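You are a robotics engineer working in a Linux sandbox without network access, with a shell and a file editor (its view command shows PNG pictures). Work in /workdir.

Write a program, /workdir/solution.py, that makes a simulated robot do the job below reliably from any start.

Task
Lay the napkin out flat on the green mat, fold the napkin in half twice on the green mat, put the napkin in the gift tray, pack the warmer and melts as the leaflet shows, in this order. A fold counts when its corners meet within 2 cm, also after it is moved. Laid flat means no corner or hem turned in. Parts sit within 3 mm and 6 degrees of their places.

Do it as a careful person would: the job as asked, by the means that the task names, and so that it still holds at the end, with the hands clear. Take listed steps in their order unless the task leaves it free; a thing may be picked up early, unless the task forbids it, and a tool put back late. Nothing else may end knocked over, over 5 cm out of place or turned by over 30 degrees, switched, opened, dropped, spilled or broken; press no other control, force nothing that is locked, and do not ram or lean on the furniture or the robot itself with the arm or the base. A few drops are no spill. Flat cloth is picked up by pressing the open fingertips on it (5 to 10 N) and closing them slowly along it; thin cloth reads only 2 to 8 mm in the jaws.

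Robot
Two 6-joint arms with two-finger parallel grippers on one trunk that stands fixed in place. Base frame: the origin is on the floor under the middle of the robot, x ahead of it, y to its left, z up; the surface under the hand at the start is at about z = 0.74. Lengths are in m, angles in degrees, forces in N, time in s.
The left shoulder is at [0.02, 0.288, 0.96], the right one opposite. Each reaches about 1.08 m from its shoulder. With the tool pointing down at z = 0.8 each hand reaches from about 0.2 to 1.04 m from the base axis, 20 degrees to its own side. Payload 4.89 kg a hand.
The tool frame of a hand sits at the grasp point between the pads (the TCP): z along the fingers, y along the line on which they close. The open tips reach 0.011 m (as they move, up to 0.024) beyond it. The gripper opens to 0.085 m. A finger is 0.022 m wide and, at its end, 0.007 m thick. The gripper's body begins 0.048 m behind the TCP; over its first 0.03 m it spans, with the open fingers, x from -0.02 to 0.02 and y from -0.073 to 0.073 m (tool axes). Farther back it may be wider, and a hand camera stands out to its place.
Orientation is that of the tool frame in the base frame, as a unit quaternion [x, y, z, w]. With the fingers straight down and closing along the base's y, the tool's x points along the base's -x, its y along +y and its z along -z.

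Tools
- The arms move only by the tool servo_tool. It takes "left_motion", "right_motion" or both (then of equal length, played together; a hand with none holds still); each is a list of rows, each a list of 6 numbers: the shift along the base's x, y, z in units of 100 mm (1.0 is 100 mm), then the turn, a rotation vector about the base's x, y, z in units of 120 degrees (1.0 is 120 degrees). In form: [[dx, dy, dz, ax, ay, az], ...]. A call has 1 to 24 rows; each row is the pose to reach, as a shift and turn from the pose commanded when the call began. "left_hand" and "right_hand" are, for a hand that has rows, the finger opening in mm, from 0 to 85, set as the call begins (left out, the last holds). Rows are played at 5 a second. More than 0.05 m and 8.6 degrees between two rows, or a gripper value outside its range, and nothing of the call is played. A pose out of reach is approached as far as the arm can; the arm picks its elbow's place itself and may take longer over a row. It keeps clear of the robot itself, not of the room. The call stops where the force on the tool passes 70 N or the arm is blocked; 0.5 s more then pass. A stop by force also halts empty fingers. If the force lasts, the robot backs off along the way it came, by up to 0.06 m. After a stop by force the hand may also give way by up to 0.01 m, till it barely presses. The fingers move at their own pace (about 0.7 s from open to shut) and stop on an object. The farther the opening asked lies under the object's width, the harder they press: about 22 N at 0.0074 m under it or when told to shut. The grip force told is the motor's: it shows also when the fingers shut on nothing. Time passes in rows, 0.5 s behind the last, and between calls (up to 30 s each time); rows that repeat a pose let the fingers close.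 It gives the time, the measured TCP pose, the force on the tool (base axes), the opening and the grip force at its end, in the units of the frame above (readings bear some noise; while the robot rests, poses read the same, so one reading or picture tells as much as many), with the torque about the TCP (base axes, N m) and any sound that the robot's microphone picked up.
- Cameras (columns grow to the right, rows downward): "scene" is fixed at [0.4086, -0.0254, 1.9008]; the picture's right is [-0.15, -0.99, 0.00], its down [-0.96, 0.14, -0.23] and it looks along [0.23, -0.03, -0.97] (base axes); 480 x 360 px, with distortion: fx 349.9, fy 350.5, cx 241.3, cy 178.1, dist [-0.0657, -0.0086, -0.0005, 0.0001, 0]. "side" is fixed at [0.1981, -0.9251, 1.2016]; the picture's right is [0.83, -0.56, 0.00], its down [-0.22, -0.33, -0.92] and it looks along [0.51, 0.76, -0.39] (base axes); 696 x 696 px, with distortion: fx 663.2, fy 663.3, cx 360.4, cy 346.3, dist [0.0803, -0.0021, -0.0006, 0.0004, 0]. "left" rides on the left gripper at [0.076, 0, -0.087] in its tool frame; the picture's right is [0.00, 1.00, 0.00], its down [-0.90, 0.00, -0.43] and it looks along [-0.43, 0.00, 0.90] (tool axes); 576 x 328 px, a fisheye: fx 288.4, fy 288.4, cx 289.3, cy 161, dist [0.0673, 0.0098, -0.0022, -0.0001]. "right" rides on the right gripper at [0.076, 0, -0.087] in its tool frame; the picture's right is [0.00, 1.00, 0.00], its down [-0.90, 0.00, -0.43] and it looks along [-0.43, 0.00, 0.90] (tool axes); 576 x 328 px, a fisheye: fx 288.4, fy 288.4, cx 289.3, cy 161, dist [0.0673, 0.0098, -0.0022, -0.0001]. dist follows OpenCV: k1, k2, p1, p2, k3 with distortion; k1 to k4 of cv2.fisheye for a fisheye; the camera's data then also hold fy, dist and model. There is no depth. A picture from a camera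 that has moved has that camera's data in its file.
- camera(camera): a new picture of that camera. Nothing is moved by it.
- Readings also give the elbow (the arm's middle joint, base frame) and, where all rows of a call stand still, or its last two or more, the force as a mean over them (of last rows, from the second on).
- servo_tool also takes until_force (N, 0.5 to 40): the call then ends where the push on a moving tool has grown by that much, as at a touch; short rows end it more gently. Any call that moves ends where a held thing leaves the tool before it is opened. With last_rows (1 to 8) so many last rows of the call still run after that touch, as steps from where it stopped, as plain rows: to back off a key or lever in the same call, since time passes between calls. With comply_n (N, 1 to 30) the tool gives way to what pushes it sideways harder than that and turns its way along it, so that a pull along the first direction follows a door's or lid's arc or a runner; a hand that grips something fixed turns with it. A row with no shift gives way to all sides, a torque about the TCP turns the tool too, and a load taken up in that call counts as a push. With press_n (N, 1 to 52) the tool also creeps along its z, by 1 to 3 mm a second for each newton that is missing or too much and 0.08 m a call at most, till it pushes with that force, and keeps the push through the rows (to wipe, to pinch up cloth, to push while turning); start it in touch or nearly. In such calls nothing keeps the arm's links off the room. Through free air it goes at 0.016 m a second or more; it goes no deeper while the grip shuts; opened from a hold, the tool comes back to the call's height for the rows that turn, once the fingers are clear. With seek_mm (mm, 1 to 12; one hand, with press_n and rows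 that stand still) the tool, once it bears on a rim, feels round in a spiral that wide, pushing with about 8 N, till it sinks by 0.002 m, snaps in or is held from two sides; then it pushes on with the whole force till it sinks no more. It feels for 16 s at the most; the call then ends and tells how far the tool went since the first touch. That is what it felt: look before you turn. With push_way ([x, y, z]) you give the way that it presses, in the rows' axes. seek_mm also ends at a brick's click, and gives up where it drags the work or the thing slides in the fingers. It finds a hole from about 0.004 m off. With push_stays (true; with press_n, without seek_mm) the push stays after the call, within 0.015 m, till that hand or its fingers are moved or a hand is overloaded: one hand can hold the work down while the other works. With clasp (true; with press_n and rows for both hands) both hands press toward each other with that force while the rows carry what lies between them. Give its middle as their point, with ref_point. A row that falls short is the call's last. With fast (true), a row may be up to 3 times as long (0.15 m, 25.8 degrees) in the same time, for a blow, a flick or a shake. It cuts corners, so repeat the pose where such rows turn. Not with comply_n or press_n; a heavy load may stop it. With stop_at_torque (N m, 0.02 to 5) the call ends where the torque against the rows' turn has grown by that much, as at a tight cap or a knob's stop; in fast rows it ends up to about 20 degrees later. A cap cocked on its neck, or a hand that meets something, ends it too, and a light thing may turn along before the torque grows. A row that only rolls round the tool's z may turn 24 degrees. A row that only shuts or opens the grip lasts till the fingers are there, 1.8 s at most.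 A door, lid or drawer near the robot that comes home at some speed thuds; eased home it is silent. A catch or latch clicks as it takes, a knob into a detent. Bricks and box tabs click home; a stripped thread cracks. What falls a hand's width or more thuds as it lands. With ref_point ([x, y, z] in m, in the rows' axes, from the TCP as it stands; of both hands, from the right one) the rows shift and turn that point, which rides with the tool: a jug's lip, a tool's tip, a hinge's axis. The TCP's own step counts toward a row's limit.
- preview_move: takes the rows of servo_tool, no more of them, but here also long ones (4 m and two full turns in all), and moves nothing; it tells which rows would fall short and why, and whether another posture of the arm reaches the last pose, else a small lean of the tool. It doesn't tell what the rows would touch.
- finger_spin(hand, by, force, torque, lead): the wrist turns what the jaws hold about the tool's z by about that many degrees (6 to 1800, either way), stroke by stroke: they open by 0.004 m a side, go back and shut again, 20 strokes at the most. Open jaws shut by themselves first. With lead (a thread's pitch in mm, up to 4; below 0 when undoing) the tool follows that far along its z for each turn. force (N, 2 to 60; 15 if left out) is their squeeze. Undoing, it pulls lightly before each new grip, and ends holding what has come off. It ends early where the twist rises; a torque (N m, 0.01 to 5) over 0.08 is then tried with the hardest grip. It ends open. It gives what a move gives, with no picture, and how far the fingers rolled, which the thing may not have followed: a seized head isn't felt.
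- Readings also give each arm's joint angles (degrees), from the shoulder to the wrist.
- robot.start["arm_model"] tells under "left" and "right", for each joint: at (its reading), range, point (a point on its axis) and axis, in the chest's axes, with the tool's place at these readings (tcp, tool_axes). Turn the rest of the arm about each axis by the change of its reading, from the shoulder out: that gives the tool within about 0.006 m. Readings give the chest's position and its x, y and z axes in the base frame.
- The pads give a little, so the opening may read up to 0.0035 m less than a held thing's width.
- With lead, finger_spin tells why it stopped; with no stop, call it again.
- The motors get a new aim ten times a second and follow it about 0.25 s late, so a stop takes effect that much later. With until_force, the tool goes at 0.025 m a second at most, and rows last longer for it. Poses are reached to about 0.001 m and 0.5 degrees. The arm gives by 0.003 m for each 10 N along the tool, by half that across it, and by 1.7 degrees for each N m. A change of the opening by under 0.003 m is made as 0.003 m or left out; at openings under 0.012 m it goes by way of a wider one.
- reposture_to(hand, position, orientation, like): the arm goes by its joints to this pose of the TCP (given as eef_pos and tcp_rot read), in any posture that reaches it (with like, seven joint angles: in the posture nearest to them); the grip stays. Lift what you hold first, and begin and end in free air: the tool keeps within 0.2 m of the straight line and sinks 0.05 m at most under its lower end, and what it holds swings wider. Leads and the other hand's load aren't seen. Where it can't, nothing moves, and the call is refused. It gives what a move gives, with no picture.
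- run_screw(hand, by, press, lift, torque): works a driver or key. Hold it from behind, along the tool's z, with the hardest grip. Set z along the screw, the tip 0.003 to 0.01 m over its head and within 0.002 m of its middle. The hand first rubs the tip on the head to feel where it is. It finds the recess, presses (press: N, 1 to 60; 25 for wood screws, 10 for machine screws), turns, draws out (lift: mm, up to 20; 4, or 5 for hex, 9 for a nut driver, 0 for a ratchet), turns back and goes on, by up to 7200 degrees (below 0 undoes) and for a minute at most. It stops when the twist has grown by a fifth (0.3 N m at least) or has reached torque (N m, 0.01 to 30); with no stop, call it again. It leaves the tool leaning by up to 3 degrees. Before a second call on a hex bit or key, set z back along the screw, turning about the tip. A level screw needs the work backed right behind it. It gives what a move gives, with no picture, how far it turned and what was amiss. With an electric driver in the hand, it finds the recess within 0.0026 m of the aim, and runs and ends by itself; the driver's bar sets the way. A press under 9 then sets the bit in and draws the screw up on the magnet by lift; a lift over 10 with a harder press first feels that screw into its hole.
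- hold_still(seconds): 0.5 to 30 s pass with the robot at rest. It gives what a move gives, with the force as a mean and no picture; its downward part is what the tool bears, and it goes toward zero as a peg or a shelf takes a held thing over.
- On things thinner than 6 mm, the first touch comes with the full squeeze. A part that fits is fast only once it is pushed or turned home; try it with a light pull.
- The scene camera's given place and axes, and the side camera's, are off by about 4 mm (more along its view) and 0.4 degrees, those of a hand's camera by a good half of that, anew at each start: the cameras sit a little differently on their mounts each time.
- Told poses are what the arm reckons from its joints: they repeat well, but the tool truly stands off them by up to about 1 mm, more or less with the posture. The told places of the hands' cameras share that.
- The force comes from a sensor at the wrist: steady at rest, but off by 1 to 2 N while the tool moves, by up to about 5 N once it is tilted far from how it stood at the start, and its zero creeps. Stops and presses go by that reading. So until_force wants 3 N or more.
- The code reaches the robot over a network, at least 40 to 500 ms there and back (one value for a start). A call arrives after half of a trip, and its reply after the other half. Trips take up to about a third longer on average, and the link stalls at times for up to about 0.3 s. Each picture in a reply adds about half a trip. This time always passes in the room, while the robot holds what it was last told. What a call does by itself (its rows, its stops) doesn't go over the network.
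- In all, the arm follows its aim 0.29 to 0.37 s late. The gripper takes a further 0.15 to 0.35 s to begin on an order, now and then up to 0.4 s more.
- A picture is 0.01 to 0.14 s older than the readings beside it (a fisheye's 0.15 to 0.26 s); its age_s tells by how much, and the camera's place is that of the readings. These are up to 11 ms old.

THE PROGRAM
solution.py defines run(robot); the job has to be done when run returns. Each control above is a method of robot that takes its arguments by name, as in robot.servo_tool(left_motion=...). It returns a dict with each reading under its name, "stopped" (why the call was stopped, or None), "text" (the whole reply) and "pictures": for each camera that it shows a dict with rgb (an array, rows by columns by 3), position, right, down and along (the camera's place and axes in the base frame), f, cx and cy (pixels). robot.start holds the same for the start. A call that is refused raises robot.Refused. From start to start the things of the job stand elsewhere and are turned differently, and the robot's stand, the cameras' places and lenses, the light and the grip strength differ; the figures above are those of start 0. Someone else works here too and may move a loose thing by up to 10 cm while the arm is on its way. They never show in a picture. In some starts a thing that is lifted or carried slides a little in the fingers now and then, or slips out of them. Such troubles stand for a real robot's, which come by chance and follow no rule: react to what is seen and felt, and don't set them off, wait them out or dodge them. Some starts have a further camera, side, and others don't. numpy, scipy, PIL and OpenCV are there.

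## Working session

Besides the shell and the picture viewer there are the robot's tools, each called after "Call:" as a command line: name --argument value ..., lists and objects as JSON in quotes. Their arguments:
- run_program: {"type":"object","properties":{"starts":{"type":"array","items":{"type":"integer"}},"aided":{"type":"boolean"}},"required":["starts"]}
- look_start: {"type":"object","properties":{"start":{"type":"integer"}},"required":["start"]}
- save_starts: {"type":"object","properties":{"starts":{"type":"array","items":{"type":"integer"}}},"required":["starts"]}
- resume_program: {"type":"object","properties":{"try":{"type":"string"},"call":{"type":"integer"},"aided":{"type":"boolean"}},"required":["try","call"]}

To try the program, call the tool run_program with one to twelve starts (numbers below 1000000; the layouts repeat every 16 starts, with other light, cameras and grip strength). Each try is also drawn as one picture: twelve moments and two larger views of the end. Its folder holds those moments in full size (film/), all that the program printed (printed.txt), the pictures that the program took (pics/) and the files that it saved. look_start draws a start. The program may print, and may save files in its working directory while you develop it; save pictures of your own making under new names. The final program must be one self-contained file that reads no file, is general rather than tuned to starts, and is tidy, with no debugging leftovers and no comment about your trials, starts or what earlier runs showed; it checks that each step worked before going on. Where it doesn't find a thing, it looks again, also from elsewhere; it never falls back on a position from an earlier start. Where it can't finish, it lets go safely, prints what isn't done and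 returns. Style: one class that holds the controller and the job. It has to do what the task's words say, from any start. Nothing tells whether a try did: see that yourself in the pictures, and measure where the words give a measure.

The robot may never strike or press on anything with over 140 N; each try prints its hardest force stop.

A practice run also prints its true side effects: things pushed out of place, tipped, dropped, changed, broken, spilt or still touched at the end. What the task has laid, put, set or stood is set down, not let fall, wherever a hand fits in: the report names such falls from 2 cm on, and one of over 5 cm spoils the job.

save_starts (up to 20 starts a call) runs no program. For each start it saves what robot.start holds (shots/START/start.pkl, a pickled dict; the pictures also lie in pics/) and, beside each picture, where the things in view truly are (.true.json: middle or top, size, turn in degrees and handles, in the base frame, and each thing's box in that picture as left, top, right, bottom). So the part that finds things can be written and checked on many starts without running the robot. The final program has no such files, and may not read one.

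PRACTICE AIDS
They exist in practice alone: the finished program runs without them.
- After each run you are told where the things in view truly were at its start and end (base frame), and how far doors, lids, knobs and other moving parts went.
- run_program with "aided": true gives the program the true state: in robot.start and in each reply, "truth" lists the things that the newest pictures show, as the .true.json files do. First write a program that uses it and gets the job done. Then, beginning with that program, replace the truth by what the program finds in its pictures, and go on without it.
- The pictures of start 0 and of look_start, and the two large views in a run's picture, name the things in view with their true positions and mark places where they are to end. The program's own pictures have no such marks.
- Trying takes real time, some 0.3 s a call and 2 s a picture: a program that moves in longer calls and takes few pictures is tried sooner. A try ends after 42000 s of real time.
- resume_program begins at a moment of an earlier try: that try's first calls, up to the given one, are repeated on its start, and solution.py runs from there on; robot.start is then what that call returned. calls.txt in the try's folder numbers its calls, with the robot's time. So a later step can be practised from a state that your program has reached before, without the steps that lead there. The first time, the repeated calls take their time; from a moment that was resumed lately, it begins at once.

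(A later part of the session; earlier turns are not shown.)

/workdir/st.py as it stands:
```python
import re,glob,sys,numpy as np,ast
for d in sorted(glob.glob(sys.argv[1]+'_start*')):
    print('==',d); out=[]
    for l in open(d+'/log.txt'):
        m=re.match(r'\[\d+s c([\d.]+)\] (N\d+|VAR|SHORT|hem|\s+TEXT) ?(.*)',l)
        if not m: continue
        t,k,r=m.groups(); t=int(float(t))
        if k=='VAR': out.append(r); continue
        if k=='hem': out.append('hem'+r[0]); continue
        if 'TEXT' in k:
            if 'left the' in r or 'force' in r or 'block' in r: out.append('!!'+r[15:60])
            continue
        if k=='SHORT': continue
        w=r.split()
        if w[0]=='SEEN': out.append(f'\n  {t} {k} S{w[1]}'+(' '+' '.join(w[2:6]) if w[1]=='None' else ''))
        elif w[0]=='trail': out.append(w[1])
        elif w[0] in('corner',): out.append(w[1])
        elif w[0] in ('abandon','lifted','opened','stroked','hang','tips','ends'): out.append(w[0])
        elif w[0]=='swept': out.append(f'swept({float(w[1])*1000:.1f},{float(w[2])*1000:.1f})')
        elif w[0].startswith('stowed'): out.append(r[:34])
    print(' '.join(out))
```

```bash
cd /workdir && cat ft2.py | head -40; ls runs/033 | head -30; ls runs/033/*36* | head -80; cat crop.py; cat mont.py
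```

```text
import re,glob,sys,numpy as np,ast
for d in sys.argv[2:]:
    print('==',d); on=sys.argv[1]=='all'
    for l in open(d+'/log.txt'):
        m=re.match(r'\[\d+s c([\d.]+)\] N\d+ (.*?) ?(area [\d.]+)? ?TRUE open \S+ top (\S+) (\[\[.*\]\])',l)
        if not m: continue
        txt=m.group(2); C=np.array(ast.literal_eval(m.group(5)))
        if txt.startswith('fold1'): on=True
        if not on: continue
        mx=max(np.linalg.norm(a-b) for a in C for b in C); m2=max(np.linalg.norm((a-b)[:2]) for a in C for b in C)
        print(' ',txt[:14].ljust(14),' '.join('(%d,%d,%d)'%tuple(c) for c in C),f'{mx:.0f}/{m2:.0f}' if mx<150 else '')
#!/usr/bin/env python3
# crop.py OUT cols x y z half_m size pic... : crops of pictures round a base-frame point
import sys,cv2,numpy as np,fake,solution as S
out,cols=sys.argv[1],int(sys.argv[2]); P=np.array([float(v) for v in sys.argv[3:6]]); half=float(sys.argv[6]); size=int(sys.argv[7]); ims=[]
for f in sys.argv[8:]:
    p=fake.load(f[:-4]); u=S.project(p,P); h=half*p['f']/np.linalg.norm(P-p['position']); k=size/2/h
    im=cv2.warpAffine(p['rgb'][...,::-1].copy(),np.array([[k,0,size/2-k*u[0]],[0,k,size/2-k*u[1]]]),(size,size),flags=cv2.INTER_CUBIC)
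    cv2.putText(im,f.split('/')[-3].replace('_start',':')+' '+f.split('/')[-1][:-4],(2,14),0,0.5,(0,255,255),1); ims.append(im)
while len(ims)%cols: ims.append(ims[0]*0)
cv2.imwrite(out,np.vstack([np.hstack(ims[k:k+cols]) for k in range(0,len(ims),cols)]))
#!/usr/bin/env python3
import sys
from PIL import Image, ImageDraw
def mont(files,out,cols=2,scale=1.0):
    ims=[Image.open(f).convert('RGB') for f in files]
    w=int(max(i.size[0] for i in ims)*scale); h=int(max(i.size[1] for i in ims)*scale)
    W=Image.new('RGB',(w*min(cols,len(ims)),h*((len(ims)+cols-1)//cols)))
    for k,(f,i) in enumerate(zip(files,ims)):
        i=i.resize((int(i.size[0]*scale),int(i.size[1]*scale)),Image.LANCZOS)
        ImageDraw.Draw(i).text((3,3),'/'.join(f.replace('/pics','').split('/')[-2:])[:-4],fill=(255,255,0),stroke_width=1,stroke_fill=(0,0,0))
        W.paste(i,((k%cols)*w,(k//cols)*h))
    W.save(out)
if __name__=='__main__':
    mont(sys.argv[4:],sys.argv[1],int(sys.argv[2]),float(sys.argv[3]))ls: cannot access 'runs/033': No such file or directory
ls: cannot access 'runs/033/*36*': No such file or directory
```

```bash
cd /workdir && for d in runs/033*; do echo $d; done; python3 ft.py runs/033 2>&1 | cut -c1-170 | head -90
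```

```text
runs/033_start32
runs/033_start33
runs/033_start34
runs/033_start35
runs/033_start36
runs/033_start37
runs/033_start38
runs/033_start39
runs/033_start40
runs/033_start43
runs/033_start45
runs/033_start46
== 033_start32
  S0 [314 319 335 320] 0.011               (133,-163,1) (131,174,1) (-192,180,13) (-182,-137,1) 
  tips [[132, -162], [129, 171], [-188, 18 (133,-163,1) (131,174,1) (-192,180,13) (-182,-137,1) 
  hang 0.29035507994655835                 (150,102,40) (143,120,42) (-189,123,36) (-177,117,35) e 19,13
  S1 [165 326 162 330] 0.012               (156,28,1) (145,42,1) (-187,52,10) (-173,46,6) e 18,16
  ends [[-185.0, 48.5], [-186.5, -109.0]]  (156,28,1) (145,42,1) (-187,52,10) (-173,46,6) e 18,16
  swept 0.002 0.002                        (154,29,1) (137,46,1) (-150,49,1) (-161,34,0) e 24,19
  lifted                                   (154,29,1) (137,46,1) (-61,48,94) (-78,21,90) e 24,32
  ends [[152.0, 44.5], [147.1, -121.4]]    (154,29,1) (137,46,1) (57,43,74) (40,16,71) e 24,32
  ends [[153.1, 44.5], [147.1, -121.5]]    (155,29,1) (138,46,1) (96,48,34) (79,20,32) max 83
  opened                                   (153,30,1) (135,48,1) (119,46,22) (103,21,20) max 54
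  stroked                                  (161,27,2) (145,45,0) (143,48,5) (138,28,2) max 28
  S2 [165 152 168 155] 0.009               (160,29,1) (144,47,1) (149,48,14) (137,32,8) max 26
  ends [[-9.1, 50.2], [-12.8, -110.0]]     (160,29,1) (144,47,1) (149,48,14) (137,32,8) max 26
  swept 0.0093 0.0087                      (166,33,1) (149,51,1) (153,52,16) (140,37,9) max 27
  hang                                     (-10,-288,33) (-18,-275,47) (18,-278,52) (12,-275,84) max 57
  stowed [171. 178.] 0.101                 (-20,-288,19) (-32,-272,19) (-41,-276,37) (-66,-273,31) max 50
== 033_start33
  S0 [332 333 318 323] 0.008               (157,-161,7) (123,144,1) (-192,144,1) (-171,-192,1) 
  tips [[161, -164], [130, 158], [-192, 13 (157,-161,7) (123,144,1) (-192,144,1) (-171,-192,1) 
  hang 0.2989665122330552                  (138,107,35) (127,109,45) (-191,123,36) (-195,108,34) e 15,16
  S1 [164 339 167 327] 0.005               (138,49,1) (128,43,2) (-192,52,4) (-195,49,5) e 12,4
  ends [[-194.8, 53.7], [-197.8, -109.8]]  (138,49,1) (128,43,2) (-192,52,4) (-195,49,5) e 12,4
  swept 0.0075 0.0031                      (134,45,1) (124,39,2) (-164,41,15) (-162,48,5) e 12,12
  lifted                                   (134,45,1) (124,39,2) (-74,38,111) (-70,46,100) e 12,14
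  ends [[132.5, 45.5], [135.9, -115.3]]    (134,45,1) (124,39,2) (45,33,89) (49,41,79) e 12,13
  ends [[133.4, 44.6], [133.8, -115.9]]    (134,45,1) (124,39,2) (75,31,49) (79,38,39) max 77
  opened                                   (143,43,1) (139,38,2) (82,29,31) (77,37,24) max 70
  stroked                                  (143,43,0) (144,39,2) (142,32,9) (137,40,6) max 14
  S2 [170 161 165 164] 0.008               (143,44,1) (144,39,1) (142,32,13) (137,40,12) max 17
  ends [[-22.4, 48.1], [-25.4, -118.6]]    (143,44,1) (144,39,1) (142,32,13) (137,40,12) max 17
  swept 0.0096 0.0029                      (150,43,1) (150,38,1) (148,27,12) (141,36,13) max 20
  hang                                     (1,-276,43) (-21,-324,25) (45,-346,33) (18,-277,63) max 83
  stowed [188. 219.] 0.141                 (-16,-277,23) (-26,-320,19) (17,-352,37) (-33,-276,20) max 93
== 033_start35
  S0 [320 320 317 320] 0.010               (125,-120,14) (122,196,1) (-203,183,2) (-189,-139,2) 
  tips [[132, -128], [120, 194], [-201, 18 (125,-120,14) (122,196,1) (-203,183,2) (-189,-139,2) 
  hang 0.29166511835684855                 (127,89,45) (150,130,50) (-182,122,36) (-185,107,34) e 47,15
  S1 [161 343 146 339] 0.021               (136,19,1) (160,13,3) (-172,50,8) (-179,48,8) e 25,7
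  ends [[-177.3, 48.0], [-186.1, -111.9]]  (136,19,1) (160,13,3) (-172,50,8) (-179,48,8) e 25,7
  swept 0.0091 0.0034                      (136,19,1) (159,14,3) (-145,44,28) (-146,39,23) e 24,7
  lifted                                   (136,19,1) (159,14,4) (-56,38,125) (-57,33,120) e 24,7
  ends [[158.4, 30.2], [153.0, -126.6]]    (136,19,1) (159,14,4) (70,11,102) (70,6,98) e 24,6
  ends [[159.1, 30.6], [151.8, -124.1]]    (136,19,1) (160,14,4) (100,29,62) (100,23,57) max 85
  opened                                   (137,22,1) (160,17,4) (141,29,29) (140,23,26) max 34
  stroked                                  (138,24,0) (162,20,1) (157,35,1) (152,25,2) max 24
  S2 [169 172 165 173] 0.006               (139,24,1) (162,21,2) (157,35,4) (152,27,6) max 23
  ends [[-15.5, 24.1], [6.6, -143.5]]      (139,24,1) (162,21,2) (157,35,4) (152,27,6) max 23
  swept 0.0046 0.0034                      (154,19,1) (178,14,3) (174,29,5) (152,37,5) max 35
  hang                                     (-12,-288,44) (27,-306,26) (23,-339,33) (33,-274,60) max 71
  stowed [190. 205.] 0.131                 (-29,-290,19) (3,-325,33) (-8,-364,20) (-41,-269,19) max 101
== 033_start36
  S0 [320 317 329 329] 0.009               (124,-145,3) (128,185,1) (-203,173,4) (-198,-144,6) 
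  tips [[121, -145], [126, 182], [-197, 17 (124,-145,3) (128,185,1) (-203,173,4) (-198,-144,6) 
  hang 0.29680698265152133                 (140,72,40) (138,81,33) (-191,94,41) (-186,74,39) e 12,21
  S1 [162 336 170 326] 0.005               (140,17,1) (141,23,1) (-193,17,1) (-194,13,1) e 6,4
  ends [[-190.5, 19.2], [-191.9, -138.3]]  (140,17,1) (141,23,1) (-193,17,1) (-194,13,1) e 6,4
  swept 0.006 0.0076                       (140,16,1) (141,21,1) (-156,8,19) (-158,10,10) e 5,9
  lifted                                   (140,16,1) (141,21,1) (-66,8,114) (-67,10,106) e 5,8
  ends [[140.8, 18.0], [144.4, -145.6]]    (140,16,1) (141,21,1) (45,7,93) (44,9,85) e 5,8
  ends [[141.5, 17.4], [144.3, -147.1]]    (140,16,1) (141,21,1) (81,6,53) (80,8,45) max 81
  opened                                   (150,12,1) (151,17,1) (110,0,38) (100,-1,38) max 66
  stroked                                  (151,12,1) (152,17,1) (144,15,2) (149,9,10) max 12
  S2 [168 162 167 159] 0.005               (151,12,1) (151,17,1) (144,11,5) (145,8,14) max 17
  ends [[-14.7, 23.1], [-21.2, -143.1]]    (151,12,1) (151,17,1) (144,11,5) (145,8,14) max 17
  swept 0.006 0.0028                       (160,5,1) (161,9,1) (154,1,5) (146,4,15) max 21
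  hang                                     (-12,-277,42) (-6,-259,45) (6,-280,53) (13,-274,71) max 38
  stowed [187. 210.] 0.108                 (-32,-273,19) (-33,-259,19) (-38,-277,22) (-51,-271,31) max 25
== 033_start36
  S0 [330 316 318 328] 0.012               (144,-165,14) (141,154,6) (-189,135,5) (-160,-197,1) 
  tips [[154, -170], [141, 158], [-188, 13 (144,-165,14) (141,154,6) (-189,135,5) (-160,-197,1) 
  hang 0.2894361477727631                  (126,79,40) (137,88,35) (-195,91,41) (-189,75,36) e 15,18
== 033_start37
  S0 [333 329 318 318] 0.014               (140,-155,16) (132,162,7) (-181,172,9) (-182,-159,3) 
  tips [[148, -166], [134, 166], [-179, 17 (140,-155,16) (132,162,7) (-181,172,9) (-182,-159,3) 
  hang None                                (136,68,37) (132,93,41) (-183,106,35) (-183,83,37) e 26,23
  abandon                                  (136,68,37) (132,93,41) (-183,105,35) (-183,83,37) e 26,22
== 033_start37
  S0 [320 324 330 326] 0.008               (127,-169,7) (137,162,1) (-189,179,10) (-195,-142,1) 
  tips [[128, -172], [136, 160], [-185, 18 (127,-169,7) (137,162,1) (-189,179,10) (-195,-142,1) 
  hang None                                (141,65,38) (137,91,36) (-191,98,35) (-180,89,34) e 26,14
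  abandon                                  (141,65,38) (137,91,36) (-191,98,35) (-180,89,34) e 26,14
== 033_start38
  S0 [315 319 332 309] 0.011               (126,-162,3) (126,174,1) (-185,188,7) (-198,-135,7) 
  tips [[123, -161], [124, 170], [-184, 18 (126,-162,3) (126,174,1) (-185,188,7) (-198,-135,7) 
  hang 0.2938581021964791                  (143,81,39) (137,93,34) (-188,103,35) (-179,89,37) e 14,17
  S1 [164 338 165 321] 0.009               (146,9,1) (137,19,1) (-192,22,10) (-184,16,2) e 13,13
  ends [[-190.3, 17.7], [-190.6, -138.3]]  (146,9,1) (137,19,1) (-192,22,10) (-184,16,2) e 13,13
  swept 0.0023 0.0057                      (146,9,1) (137,19,1) (-156,22,7) (-158,13,0) e 13,12
  lifted                                   (146,8,1) (137,19,1) (-67,23,104) (-81,-2,89) e 14,32
```

```bash
cd /workdir && ls runs/033_start36 | head -60; grep -n "N[0-9]* \|look" runs/033_start36/log.txt | cut -c1-110 | sed -n 20,75p; cat sidecrop.py tipcrop.py
```

```text
calls.txt
film
film.png
log.txt
n01.png
n02.png
n03.png
n04.png
n05.png
n06.png
n08.png
n10.png
n13.png
n16.png
n21.png
n26.png
n27.png
n28.png
n29.png
n30.png
n31.png
n32.png
n33.png
n34.png
n35.png
n37.png
n39.png
pics
printed.txt
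solution.py
truth.txt
66:[696s c109.8]    look right 15
77:[994s c135.8]    look right 16
78:[994s c135.8] N6 corner d=0.301 area 0.0644 TRUE open 0.54 top 0.771 [[-74, -37, 1], [108, 223, 18], [-144,
80:[1022s c138.1]    look right 17
87:[1158s c148.8]    look side 18
88:[1158s c148.8] N7 hang span 0.282  TRUE open 0.12 top 1.087 [[-49, 154, 30], [-50, 163, 343], [-47, -161, 3
96:[1292s c162.2]    look left 19
97:[1292s c162.2] N8 SEEN None 0.5 0.4 1.0 0.3 [318 321 317 297] 0.016 area 0.1015 TRUE open 0.88 top 0.756 [[
100:[1302s c165.8]    look left 20
101:[1303s c165.8]    look right 21
108:[1386s c175.4]    look side 22
109:[1386s c175.4] N9 hang span 0.275  TRUE open 0.15 top 1.09 [[-34, 137, 31], [-44, 157, 349], [-53, -160, 3
118:[1519s c190.0]    look left 23
119:[1519s c190.0] N10 SEEN 0 0.8 0.4 0.5 0.2 [320 317 329 329] 0.009 area 0.1086 TRUE open 0.96 top 0.751 [[1
121:[1527s c193.4]    look left 24
122:[1529s c193.4]    look right 25
123:[1529s c193.4] N11 tips [[121, -145], [126, 182], [-197, 176], [-197, -145]]  TRUE open 0.96 top 0.751 [[1
131:[1671s c208.0]    look side 26
132:[1671s c208.0] N12 hang 0.29680698265152133  TRUE open 0.06 top 0.943 [[138, 81, 33], [-191, 94, 41], [-18
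137:[1748s c217.8]    look left 27
138:[1748s c217.8] N13 SEEN 1 0.7 0.2 0.2 0.4 [162 336 170 326] 0.005 area 0.0572 TRUE open 0.5 top 0.753 [[14
140:[1757s c221.4]    look left 28
141:[1759s c221.4]    look right 29
142:[1759s c221.4] N14 ends [[-189.5, 18.5], [-194.0, -143.5], [-190.5, 19.2], [-191.9, -138.3]]  TRUE open 0.
147:[1819s c228.0]    look left 30
148:[1824s c228.0]    look right 31
149:[1824s c228.0] N15 swept 0.006 0.0076  TRUE open 0.47 top 0.759 [[141, 21, 1], [-156, 8, 19], [-158, 10, 1
153:[1858s c230.2]    look left 32
154:[1858s c230.2] N16 lifted area 0.0241 TRUE open 0.34 top 0.855 [[141, 21, 1], [-66, 8, 114], [-67, 10, 106
156:[1889s c232.1]    look left 33
157:[1895s c232.1]    look right 34
158:[1895s c232.1] N17 ends [[136.0, 21.5], [142.0, -148.0], [140.8, 18.0], [144.4, -145.6]]  TRUE open 0.27 t
160:[1920s c233.9]    look left 35
161:[1924s c233.9]    look right 36
162:[1924s c233.9] N18 ends [[140.8, 18.0], [144.4, -145.6], [141.5, 17.4], [144.3, -147.1]]  TRUE open 0.27 t
165:[1971s c237.1]    look left 37
166:[1975s c237.1]    look right 38
167:[1975s c237.1] N19 opened  TRUE open 0.26 top 0.778 [[151, 17, 1], [110, 0, 38], [100, -1, 38], [150, 12, 
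169:[1998s c239.4]    look left 39
170:[2001s c239.4]    look right 40
171:[2001s c239.4] N20 stroked  TRUE open 0.26 top 0.757 [[152, 17, 1], [144, 15, 2], [149, 9, 10], [151, 12, 
174:[2029s c244.9]    look left 41
175:[2029s c244.9] N21 SEEN 2 0.3 0.2 0.3 0.1 [168 162 167 159] 0.005 area 0.0284 TRUE open 0.26 top 0.756 [[1
178:[2037s c247.6]    look right 42
181:[2052s c253.3]    look right 43
184:[2061s c256.8]    look left 44
185:[2063s c256.8]    look right 45
186:[2063s c256.8] N22 ends [[-9.5, 23.0], [-20.0, -145.0], [-14.7, 23.1], [-21.2, -143.1]]  TRUE open 0.26 to
191:[2144s c262.9]    look left 46
192:[2148s c262.9]    look right 47
193:[2148s c262.9] N23 swept 0.006 0.0028  TRUE open 0.23 top 0.767 [[161, 9, 1], [154, 1, 5], [146, 4, 15], [
197:[2235s c267.5]    look left 48
198:[2240s c267.5]    look right 49
199:[2245s c267.5]    look side 50
200:[2245s c267.5] N24 hang  TRUE open 0.08 top 0.958 [[-6, -259, 45], [6, -280, 53], [13, -274, 71], [-12, -2
206:[2369s c279.1]    look right 51
import sys,glob,json,cv2,numpy as np,fake,solution as S
# sidecrop.py OUT cols size half index runs... : crop of the index-th side picture round the true napkin
out,cols,size,half,idx=sys.argv[1],int(sys.argv[2]),int(sys.argv[3]),float(sys.argv[4]),sys.argv[5]; ims=[]
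for k in idx.split(','):
  for d in sys.argv[6:]:
    recs=[json.loads(l) for l in open(d+'/truth.txt')]; recs=[r for r in recs if r['cam']=='side']
    files=sorted(f for f in glob.glob(d+'/pics/*_side.png') if '000_' not in f)
    r,f=recs[int(k)],files[int(k)]; n=[t for t in r['truth'] if t['name']=='napkin' and 'top' not in t][0]
    C=np.array(n['own_corners']); P=C.mean(0); P[2]=(P[2]+n['top_z'])/2
    p=fake.load(f[:-4]); u=S.project(p,P); h=half*p['f']/np.linalg.norm(P-p['position']); s=size/2/h
    im=cv2.warpAffine(p['rgb'][...,::-1].copy(),np.array([[s,0,size/2-s*u[0]],[0,s,size/2-s*u[1]]]),(size,size),flags=cv2.INTER_CUBIC)
    for j,c in enumerate(S.project(p,C)): q=((c-u)*s+size/2).astype(int); cv2.circle(im,tuple(q.tolist()),2,(255,255,0),-1)
    cv2.putText(im,d.split('/')[-1].replace('_start',':'),(2,14),0,0.5,(0,255,255),1); ims.append(im)
while len(ims)%cols: ims.append(ims[0]*0)
cv2.imwrite(out,np.vstack([np.hstack(ims[k:k+cols]) for k in range(0,len(ims),cols)]))
import sys,glob,cv2,numpy as np
# tipcrop.py OUT run [first] : lower middle of hand pictures, one row a hand
out,d=sys.argv[1],sys.argv[2]; first=int(sys.argv[3]) if len(sys.argv)>3 else 0; n=int(sys.argv[4]) if len(sys.argv)>4 else 5; rows=[]
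for h in ('left','right'):
    fs=[f for f in sorted(glob.glob(f'{d}/pics/*_{h}.png')) if int(f.split('/')[-1][:3])>=first][:n]
    ims=[]
    for f in fs:
        im=cv2.resize(cv2.imread(f)[98:,174:404],(380,380),interpolation=cv2.INTER_CUBIC); cv2.putText(im,f.split('/')[-1][:-4],(2,14),0,0.5,(0,255,255),1); ims.append(im)
    while len(ims)<n: ims.append(np.zeros((380,380,3),np.uint8))
    rows.append(np.hstack(ims))
cv2.imwrite(out,np.vstack(rows))
```

```bash
cd /workdir && ls runs/033_start36/pics | sed -n 25,60p | tr '\n' ' '; P=runs/033_start36/pics; python3 mont.py v/a.png 3 0.9 $(ls $P/*.png | sed -n '27p;31p;34p;35p;41p;42p;45p;50p;51p')
```

```text
035_left.json 035_left.png 038_left.json 038_left.png 040_left.json 040_left.png 053_right.json 053_right.png 059_left.json 059_left.png 072_right.json 072_right.png 074_right.json 074_right.png 089_right.json 089_right.png 091_right.json 091_right.png 100_side.json 100_side.png 109_left.json 109_left.png 112_left.json 112_left.png 113_right.json 113_right.png 120_side.json 120_side.png 130_left.json 130_left.png 132_left.json 132_left.png 133_right.json 133_right.png 143_side.json 143_side.png 
```

View /workdir/v/a.png

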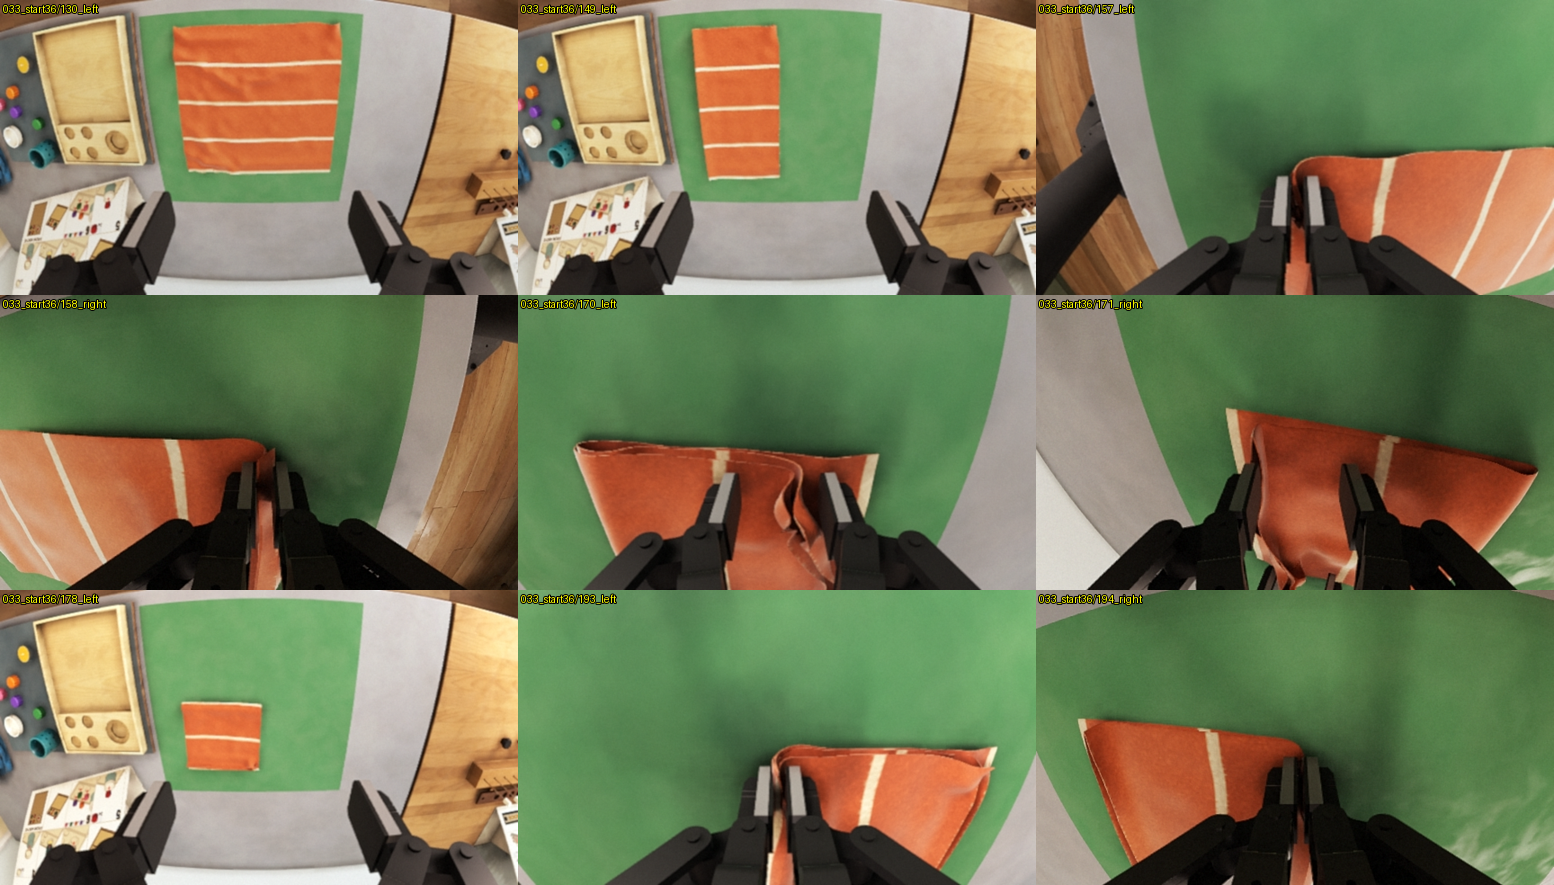

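```bash
cd /workdir
python3 st.py runs/033 | cut -c1-900
```

```text
== runs/033_start32
two False steps [] iron True 
  53 N1 SNone 5.1 2.9 5.7 6.7 L=0.319 L=0.335 L=0.384 L=0.446 d=0.297 hang 
  254 N12 S0 tips hang 
  282 N15 S1 ends swept(2.0,2.0) lifted ends ends opened stroked 
  318 N23 S2 ends swept(9.3,8.7) hang stowed [171. 178.] 0.101  TRUE ope !!11 (right hand): the held thing left the tool
== runs/033_start33
two True steps [] iron True 
  48 N1 SNone 0.8 5.8 2.1 2.2 L=0.344 L=0.434 d=0.292 hang 
  184 N8 SNone 1.3 1.0 0.7 0.6 hem1 hang 
  217 N10 S0 tips hang 
  249 N13 S1 ends swept(7.5,3.1) lifted ends ends opened stroked 
  279 N21 S2 ends swept(9.6,2.9) hang stowed [188. 219.] 0.141  TRUE ope !!16 (right hand): the force on the tool change 
  345 N26 SNone 2.4 6.4 5.7 4.5 L=0.304 L=0.384 L=0.429 d=0.291 hang 
  529 N35 SNone 1.0 0.5 0.5 0.3 hem0
== runs/033_start34
two False steps [0.033, 0.023, 0.013] iron True 
  62 N1 SNone 4.8 5.6 1.9 5.2 L=0.406 d=0.280 hang 
  163 N6 SNone 0.8 0.4 0.5 1.2 hem1 hang 
  211 N8 SNone 0.3 0.3 0.6 1.4 hem0 abandon 
  224 N10 SNone 0.4 0.3 0.7 1.5 hem0 abandon 
  237 N12 SNone 0.2 0.3 0.6 1.5 hem0 abandon 
  250 N14 SNone 0.4 0.3 0.7 1.5 hem1 hang 
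  294 N16 SNone 0.4 0.2 0.5 0.7 L=0.431 d=0.285 hang 
  388 N21 SNone 0.9 0.4 0.1 0.8 hem1 !!15 (right hand): the held thing left the tool abandon 
  431 N23 SNone 0.3 2.1 4.7 4.3 L=0.421 d=0.272 hang 
  546 N28 SNone 1.1 0.4 0.4 1.1 hem1 hang 
  591 N30 SNone 1.0 0.4 0.5 0.6 hem0
== runs/033_start35
two True steps [0.033, 0.023, 0.013] iron True 
  54 N1 SNone 3.4 2.3 1.2 2.5 L=0.286 L=0.402 d=0.279 hang 
  218 N8 S0 tips hang 
  257 N11 S1 ends swept(9.1,3.4) lifted ends ends opened stroked 
  303 N19 S2 ends swept(4.6,3.4) hang stowed [190. 205.] 0.131  TRUE ope !!16 (right hand): the force on the tool change 
  390 N24 SNone 0.9 1.7 5.7 5.0 L=0.370 L=0.434 d=0.354 abandon 
  506 N31 SNone 5.6 4.2 2.4 5.6 L=0.418
== runs/033_start36
two False steps [] iron False 
  48 N1 SNone 7.1 1.3 6.7 4.3 L=0.351 L=0.405 d=0.301 hang 
  162 N8 SNone 0.5 0.4 1.0 0.3 hem0 hang 
  190 N10 S0 tips hang 
  217 N13 S1 ends swept(6.0,7.6) lifted ends ends opened stroked 
  244 N21 S2 ends swept(6.0,2.8) hang stowed [187. 210.] 0.108  TRUE ope !!15 (right hand): the force on the tool change !!16 (right hand): the force on the tool change !!24 (right hand): the arm was blocked; the com 
  343 N26 SNone 6.0 6.7 3.3 5.4 L=0.319 L=0.324 L=0.337 L=0.425 d=0.302 hang 
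  545 N37 SNone 1.2 0.9 0.4 0.2 hem1 hang 
  577 N39 S0 tips hang
== runs/033_start37
two True steps [] iron False 
  52 N1 SNone 3.4 4.9 1.8 1.6 L=0.388 L=0.424 d=0.295 hang 
  187 N8 SNone 0.8 0.3 0.4 0.1 hem1 hang 
  223 N10 S0 tips !!1 (left hand): the arm was blocked (arm near  hang abandon 
  258 N14 SNone 4.5 5.7 6.3 3.9 L=0.351 L=0.330 L=0.327 L=0.453 d=0.300 hang 
  473 N25 S0 tips !!1 (left hand): the arm was blocked (arm near  hang abandon 
  509 N29 SNone 3.6 2.2 6.7 3.8 L=0.346 L=0.415
== runs/033_start38
two False steps [0.033, 0.023, 0.013] iron False 
  50 N1 SNone 2.0 8.9 2.0 2.5 L=0.340 L=0.441 d=0.280 hang 
  186 N8 S0 tips hang 
  218 N11 S1 ends swept(2.3,5.7) lifted ends ends opened stroked 
  251 N19 S2 ends swept(10.1,7.6) hang stowed [193. 202.] 0.125  TRUE ope !!16 (right hand): the force on the tool change !!23 (right hand): the arm was blocked; the com 
  329 N24 SNone 1.1 2.7 5.0 2.6 L=0.176 L=0.408 d=0.275 hang 
  453 N31 SNone 2.0 0.3 0.5 0.2 hem1 hang 
  501 N33 SNone 0.3 0.5 0.4 1.0 hem0 abandon 
  540 N35 SNone 0.1 0.2 0.3 1.5 hem0
== runs/033_start39
two True steps [0.033, 0.023, 0.013] iron False 
  58 N1 SNone 4.1 1.9 0.5 4.2 L=0.403 d=0.257 hang 
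  158 N6 SNone 1.3 0.4 0.2 2.0 hem1 !!14 (left hand): the held thing left the tool; abandon 
  212 N8 SNone 3.1 1.9 5.6 5.6 L=0.437 d=0.289 !!4 (right hand): the held thing left the tool; abandon 
  340 N13 SNone 3.5 4.9 4.3 2.9 L=0.423 d=0.282 hang 
  465 N18 SNone 1.5 0.8 0.2 0.5 hem2 hang 
  529 N20 S0 tips hang 
  568 N23 S1
== runs/033_start40
two False steps [] iron True 
  50 N1 SNone 2.1 1.0 1.7 2.3 L=0.384 L=0.401 d=0.295 hang 
  170 N8 SNone 4.5 0.2 2.6 5.6 L=0.433 d=0.282 hang 
  259 N13 SNone 1.1 0.2 0.5 1.2 hem1 hang 
  296 N15 SNone 0.2 0.2 0.3 0.6 hem0 hang 
  331 N17 S0 tips hang 
  362 N20 S1 ends swept(2.3,2.9) lifted ends ends opened stroked 
  394 N28 S2 ends swept(2.9,9.2) hang stowed [179. 171.] 0.096  TRUE ope !!12 (right hand): the force on the tool change !!12 (right hand): the force on the tool change !!11 (right hand): the force on the tool change !!12 (right hand): the force on the tool change !!12 (right hand): the force on the tool change !!12 (right hand): the force on the tool change !!12 (right hand): the force on the tool change
== runs/033_start43
two True steps [0.033, 0.023, 0.013] iron True 
  45 N1 SNone 3.8 3.6 1.6 1.8 L=0.372 L=0.407 d=0.269 hang 
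  183 N8 SNone 0.9 0.2 0.4 0.1 hem1 hang 
  240 N10 SNone 0.2 0.2 0.3 1.4 hem0 hang !!12 (right hand): the held thing left the tool abandon 
  285 N13 SNone 0.4 0.2 0.2 1.0 hem0 !!1 (right hand): the held thing left the tool; abandon 
  335 N15 SNone 5.2 5.6 4.7 5.0 L=0.370 L=0.444 abandon 
  437 N21 SNone 1.5 2.4 5.6 5.6 L=0.410 d=0.278 hang 
  522 N26 SNone 2.7 0.5 0.3 0.2 hem1 hang
== runs/033_start45
two True steps [] iron False 
  44 N1 SNone 3.9 2.5 6.1 4.3 L=0.412 d=0.270 hang 
  130 N6 SNone 0.4 0.5 0.4 2.6 hem1 abandon 
  160 N8 SNone 0.9 0.3 0.2 1.5 hem1 hang 
  194 N10 S0 tips hang 
  225 N13 S1 ends swept(2.5,2.7) lifted ends ends opened stroked 
  249 N21 S2 ends swept(2.7,2.5) hang stowed [200. 207.] 0.108  TRUE ope !!16 (right hand): the force on the tool change 
  316 N26 SNone 0.3 0.4 3.0 5.5 L=0.445 d=0.300 hang 
  421 N31 SNone 0.2 0.4 0.3 1.2 hem0 hang 
  453 N33 SNone 0.2 0.4 0.4 1.0 hem0 hang 
  483 N35 SNone 0.2 0.4 0.5 1.0 hem1 hang 
  516 N37 SNone 1.3 0.2 0.2 0.3 hem2 hang 
  553 N39 SNone 1.2 0.3 0.6 0.3 hem1
== runs/033_start46
two False steps [0.033, 0.023, 0.013] iron False 
  46 N1 SNone 4.2 10.1 1.2 1.9 L=0.412 d=0.311 hang 
  133 N6 SNone 1.4 1.6 2.2 0.1 hem0 hang 
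  165 N8 SNone 1.8 0.6 1.9 0.1 hem0 hang 
  196 N10 SNone 1.6 0.9 1.9 1.6 hem0 hang 
  230 N12 SNone 1.8 1.1 2.0 2.0 L=0.417 d=0.302 hang 
  309 N17 S0 tips hang 
  336 N20 S1 ends swept(2.8,2.4) lifted ends ends opened stroked 
  366 N28 S2 ends swept(12.0,8.8) hang stowed [210. 205.] 0.107  TRUE ope !!15 (right hand): the force on the tool change 
  438 N33 SNone 3.8 1.4 4.5 4.3 L=0.306 L=0.337 L=0.310
```

```bash
cd /workdir && R=runs/033_start; python3 mont.py v/a.png 5 0.85 ${R}34/n06.png ${R}34/n08.png ${R}34/n16.png ${R}34/n21.png ${R}34/n28.png ${R}45/n08.png ${R}45/n31.png ${R}45/n33.png ${R}45/n35.png ${R}45/n37.png ${R}43/n08.png ${R}43/n10.png ${R}37/n08.png ${R}40/n13.png ${R}40/n15.png ${R}46/n06.png ${R}46/n08.png ${R}46/n10.png ${R}39/n06.png ${R}38/n35.png; grep -h "SEEN" runs/033_start{34,45,43,37,40,46}/log.txt | grep -v "area 0.0[0-7]" | sed 's/\[[0-9]*s //; s/TRUE//; s/, /,/g' | cut -c1-190
```

```text
c163.8] N6 SEEN None 0.8 0.4 0.5 1.2 [294 317 221 309] 0.010 area 0.0823  open 0.72 top 0.767 [[-191,-123,18],[127,-122,1],[72,11,1],[-167,173,7]]
c211.3] N8 SEEN None 0.3 0.3 0.6 1.4 [331 317 308 314] 0.015 area 0.1050  open 0.94 top 0.756 [[150,-162,16],[140,134,1],[-183,155,4],[-166,-178,1]]
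c224.5] N10 SEEN None 0.4 0.3 0.7 1.5 [327 320 310 314] 0.015 area 0.1050  open 0.94 top 0.756 [[150,-162,16],[140,134,1],[-183,155,4],[-166,-178,1]]
c237.3] N12 SEEN None 0.2 0.3 0.6 1.5 [329 318 307 315] 0.016 area 0.1050  open 0.94 top 0.756 [[150,-162,16],[140,134,1],[-183,155,4],[-166,-178,1]]
c250.2] N14 SEEN None 0.4 0.3 0.7 1.5 [328 318 310 315] 0.017 area 0.1051  open 0.94 top 0.756 [[150,-162,16],[140,134,1],[-183,155,4],[-166,-178,1]]
c294.9] N16 SEEN None 0.4 0.2 0.5 0.7 [305 317 318 320] 0.016 area 0.0994  open 0.88 top 0.759 [[137,159,5],[-179,103,1],[-182,-177,3],[141,-158,1]]
c388.8] N21 SEEN None 0.9 0.4 0.1 0.8 [308 328 321 323] 0.011 area 0.1037  open 0.92 top 0.757 [[-201,178,5],[-204,-131,13],[125,-158,3],[115,158,1]]
c546.6] N28 SEEN None 1.1 0.4 0.4 1.1 [303 320 216 334] 0.018 area 0.0807  open 0.72 top 0.764 [[126,-140,8],[-195,-140,2],[-208,165,9],[45,-2,1]]
c591.5] N30 SEEN None 1.0 0.4 0.5 0.6 [322 316 311 328] 0.020 area 0.1021  open 0.91 top 0.754 [[138,158,8],[145,-159,1],[-171,-192,1],[-184,126,14]]
c130.5] N6 SEEN None 0.4 0.5 0.4 2.6 [314 329 320 237] 0.039 area 0.0922  open 0.81 top 0.769 [[-192,-140,8],[135,-108,5],[49,204,3],[-181,155,1]]
c160.9] N8 SEEN None 0.9 0.3 0.2 1.5 [314 321 318 252] 0.038 area 0.0928  open 0.82 top 0.771 [[-193,-143,12],[130,-128,5],[76,187,3],[-178,153,1]]
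c194.3] N10 SEEN 0 0.3 0.6 0.3 0.4 [330 324 324 317] 0.009 area 0.1065  open 0.93 top 0.754 [[144,-162,11],[139,163,1],[-181,175,5],[-177,-156,7]]
c421.8] N31 SEEN None 0.2 0.4 0.3 1.2 [317 314 322 320] 0.012 area 0.1073  open 0.94 top 0.755 [[-194,177,15],[-215,-138,7],[104,-172,3],[122,148,10]]
c453.1] N33 SEEN None 0.2 0.4 0.4 1.0 [320 300 323 313] 0.012 area 0.1040  open 0.91 top 0.761 [[-198,181,17],[-192,-133,21],[107,-159,3],[112,163,10]]
c483.0] N35 SEEN None 0.2 0.4 0.5 1.0 [316 312 322 312] 0.014 area 0.1043  open 0.91 top 0.76 [[-197,172,20],[-214,-143,1],[104,-172,1],[114,150,10]]
c516.4] N37 SEEN None 1.3 0.2 0.2 0.3 [326 324 321 319] 0.011 area 0.1069  open 0.94 top 0.753 [[-178,-181,12],[141,-155,10],[133,163,7],[-183,141,10]]
c553.6] N39 SEEN None 1.2 0.3 0.6 0.3 [324 324 323 317] 0.011 area 0.1066  open 0.95 top 0.752 [[-181,-176,11],[146,-160,3],[139,162,9],[-174,147,10]]
c183.8] N8 SEEN None 0.9 0.2 0.4 0.1 [308 323 324 327] 0.015 area 0.1044  open 0.92 top 0.758 [[137,198,3],[-193,182,1],[-187,-128,8],[129,-123,18]]
c240.1] N10 SEEN None 0.2 0.2 0.3 1.4 [333 329 313 315] 0.017 area 0.1069  open 0.94 top 0.761 [[-191,167,3],[-184,-170,1],[145,-154,8],[129,152,7]]
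c285.4] N13 SEEN None 0.4 0.2 0.2 1.0 [332 332 332 305] 0.010 area 0.1086  open 0.96 top 0.766 [[-175,193,12],[-213,-136,1],[118,-170,9],[114,154,1]]
c522.3] N26 SEEN None 2.7 0.5 0.3 0.2 [309 323 312 268] 0.050 area 0.0878  open 0.77 top 0.77 [[-191,170,7],[76,163,15],[127,-142,1],[-198,-128,1]]
c187.1] N8 SEEN None 0.8 0.3 0.4 0.1 [316 326 336 302] 0.012 area 0.1071  open 0.93 top 0.762 [[126,191,9],[-180,155,1],[-197,-140,3],[128,-139,5]]
c223.0] N10 SEEN 0 0.4 0.3 0.8 0.2 [333 329 318 318] 0.014 area 0.1069  open 0.93 top 0.756 [[-181,172,9],[-182,-159,3],[140,-155,16],[132,162,7]]
c473.8] N25 SEEN 0 0.3 0.3 0.3 0.6 [320 324 330 326] 0.008 area 0.1078  open 0.95 top 0.754 [[127,-169,7],[137,162,1],[-189,179,10],[-195,-142,1]]
c259.6] N13 SEEN None 1.1 0.2 0.5 1.2 [311 326 307 296] 0.017 area 0.0954  open 0.84 top 0.769 [[-197,-136,8],[130,-133,6],[109,165,1],[-188,176,1]]
c296.4] N15 SEEN None 0.2 0.2 0.3 0.6 [330 327 325 306] 0.008 area 0.1071  open 0.95 top 0.756 [[145,-154,5],[118,172,4],[-187,168,1],[-184,-169,1]]
c331.4] N17 SEEN 0 0.3 0.6 0.1 0.1 [326 323 329 327] 0.006 area 0.1088  open 0.96 top 0.749 [[128,-152,6],[136,178,4],[-194,182,4],[-197,-146,2]]
c309.4] N17 SEEN 0 0.4 0.5 0.3 0.6 [319 330 332 317] 0.008 area 0.1077  open 0.94 top 0.756 [[112,195,1],[133,-134,16],[-191,-148,1],[-209,170,4]]
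```

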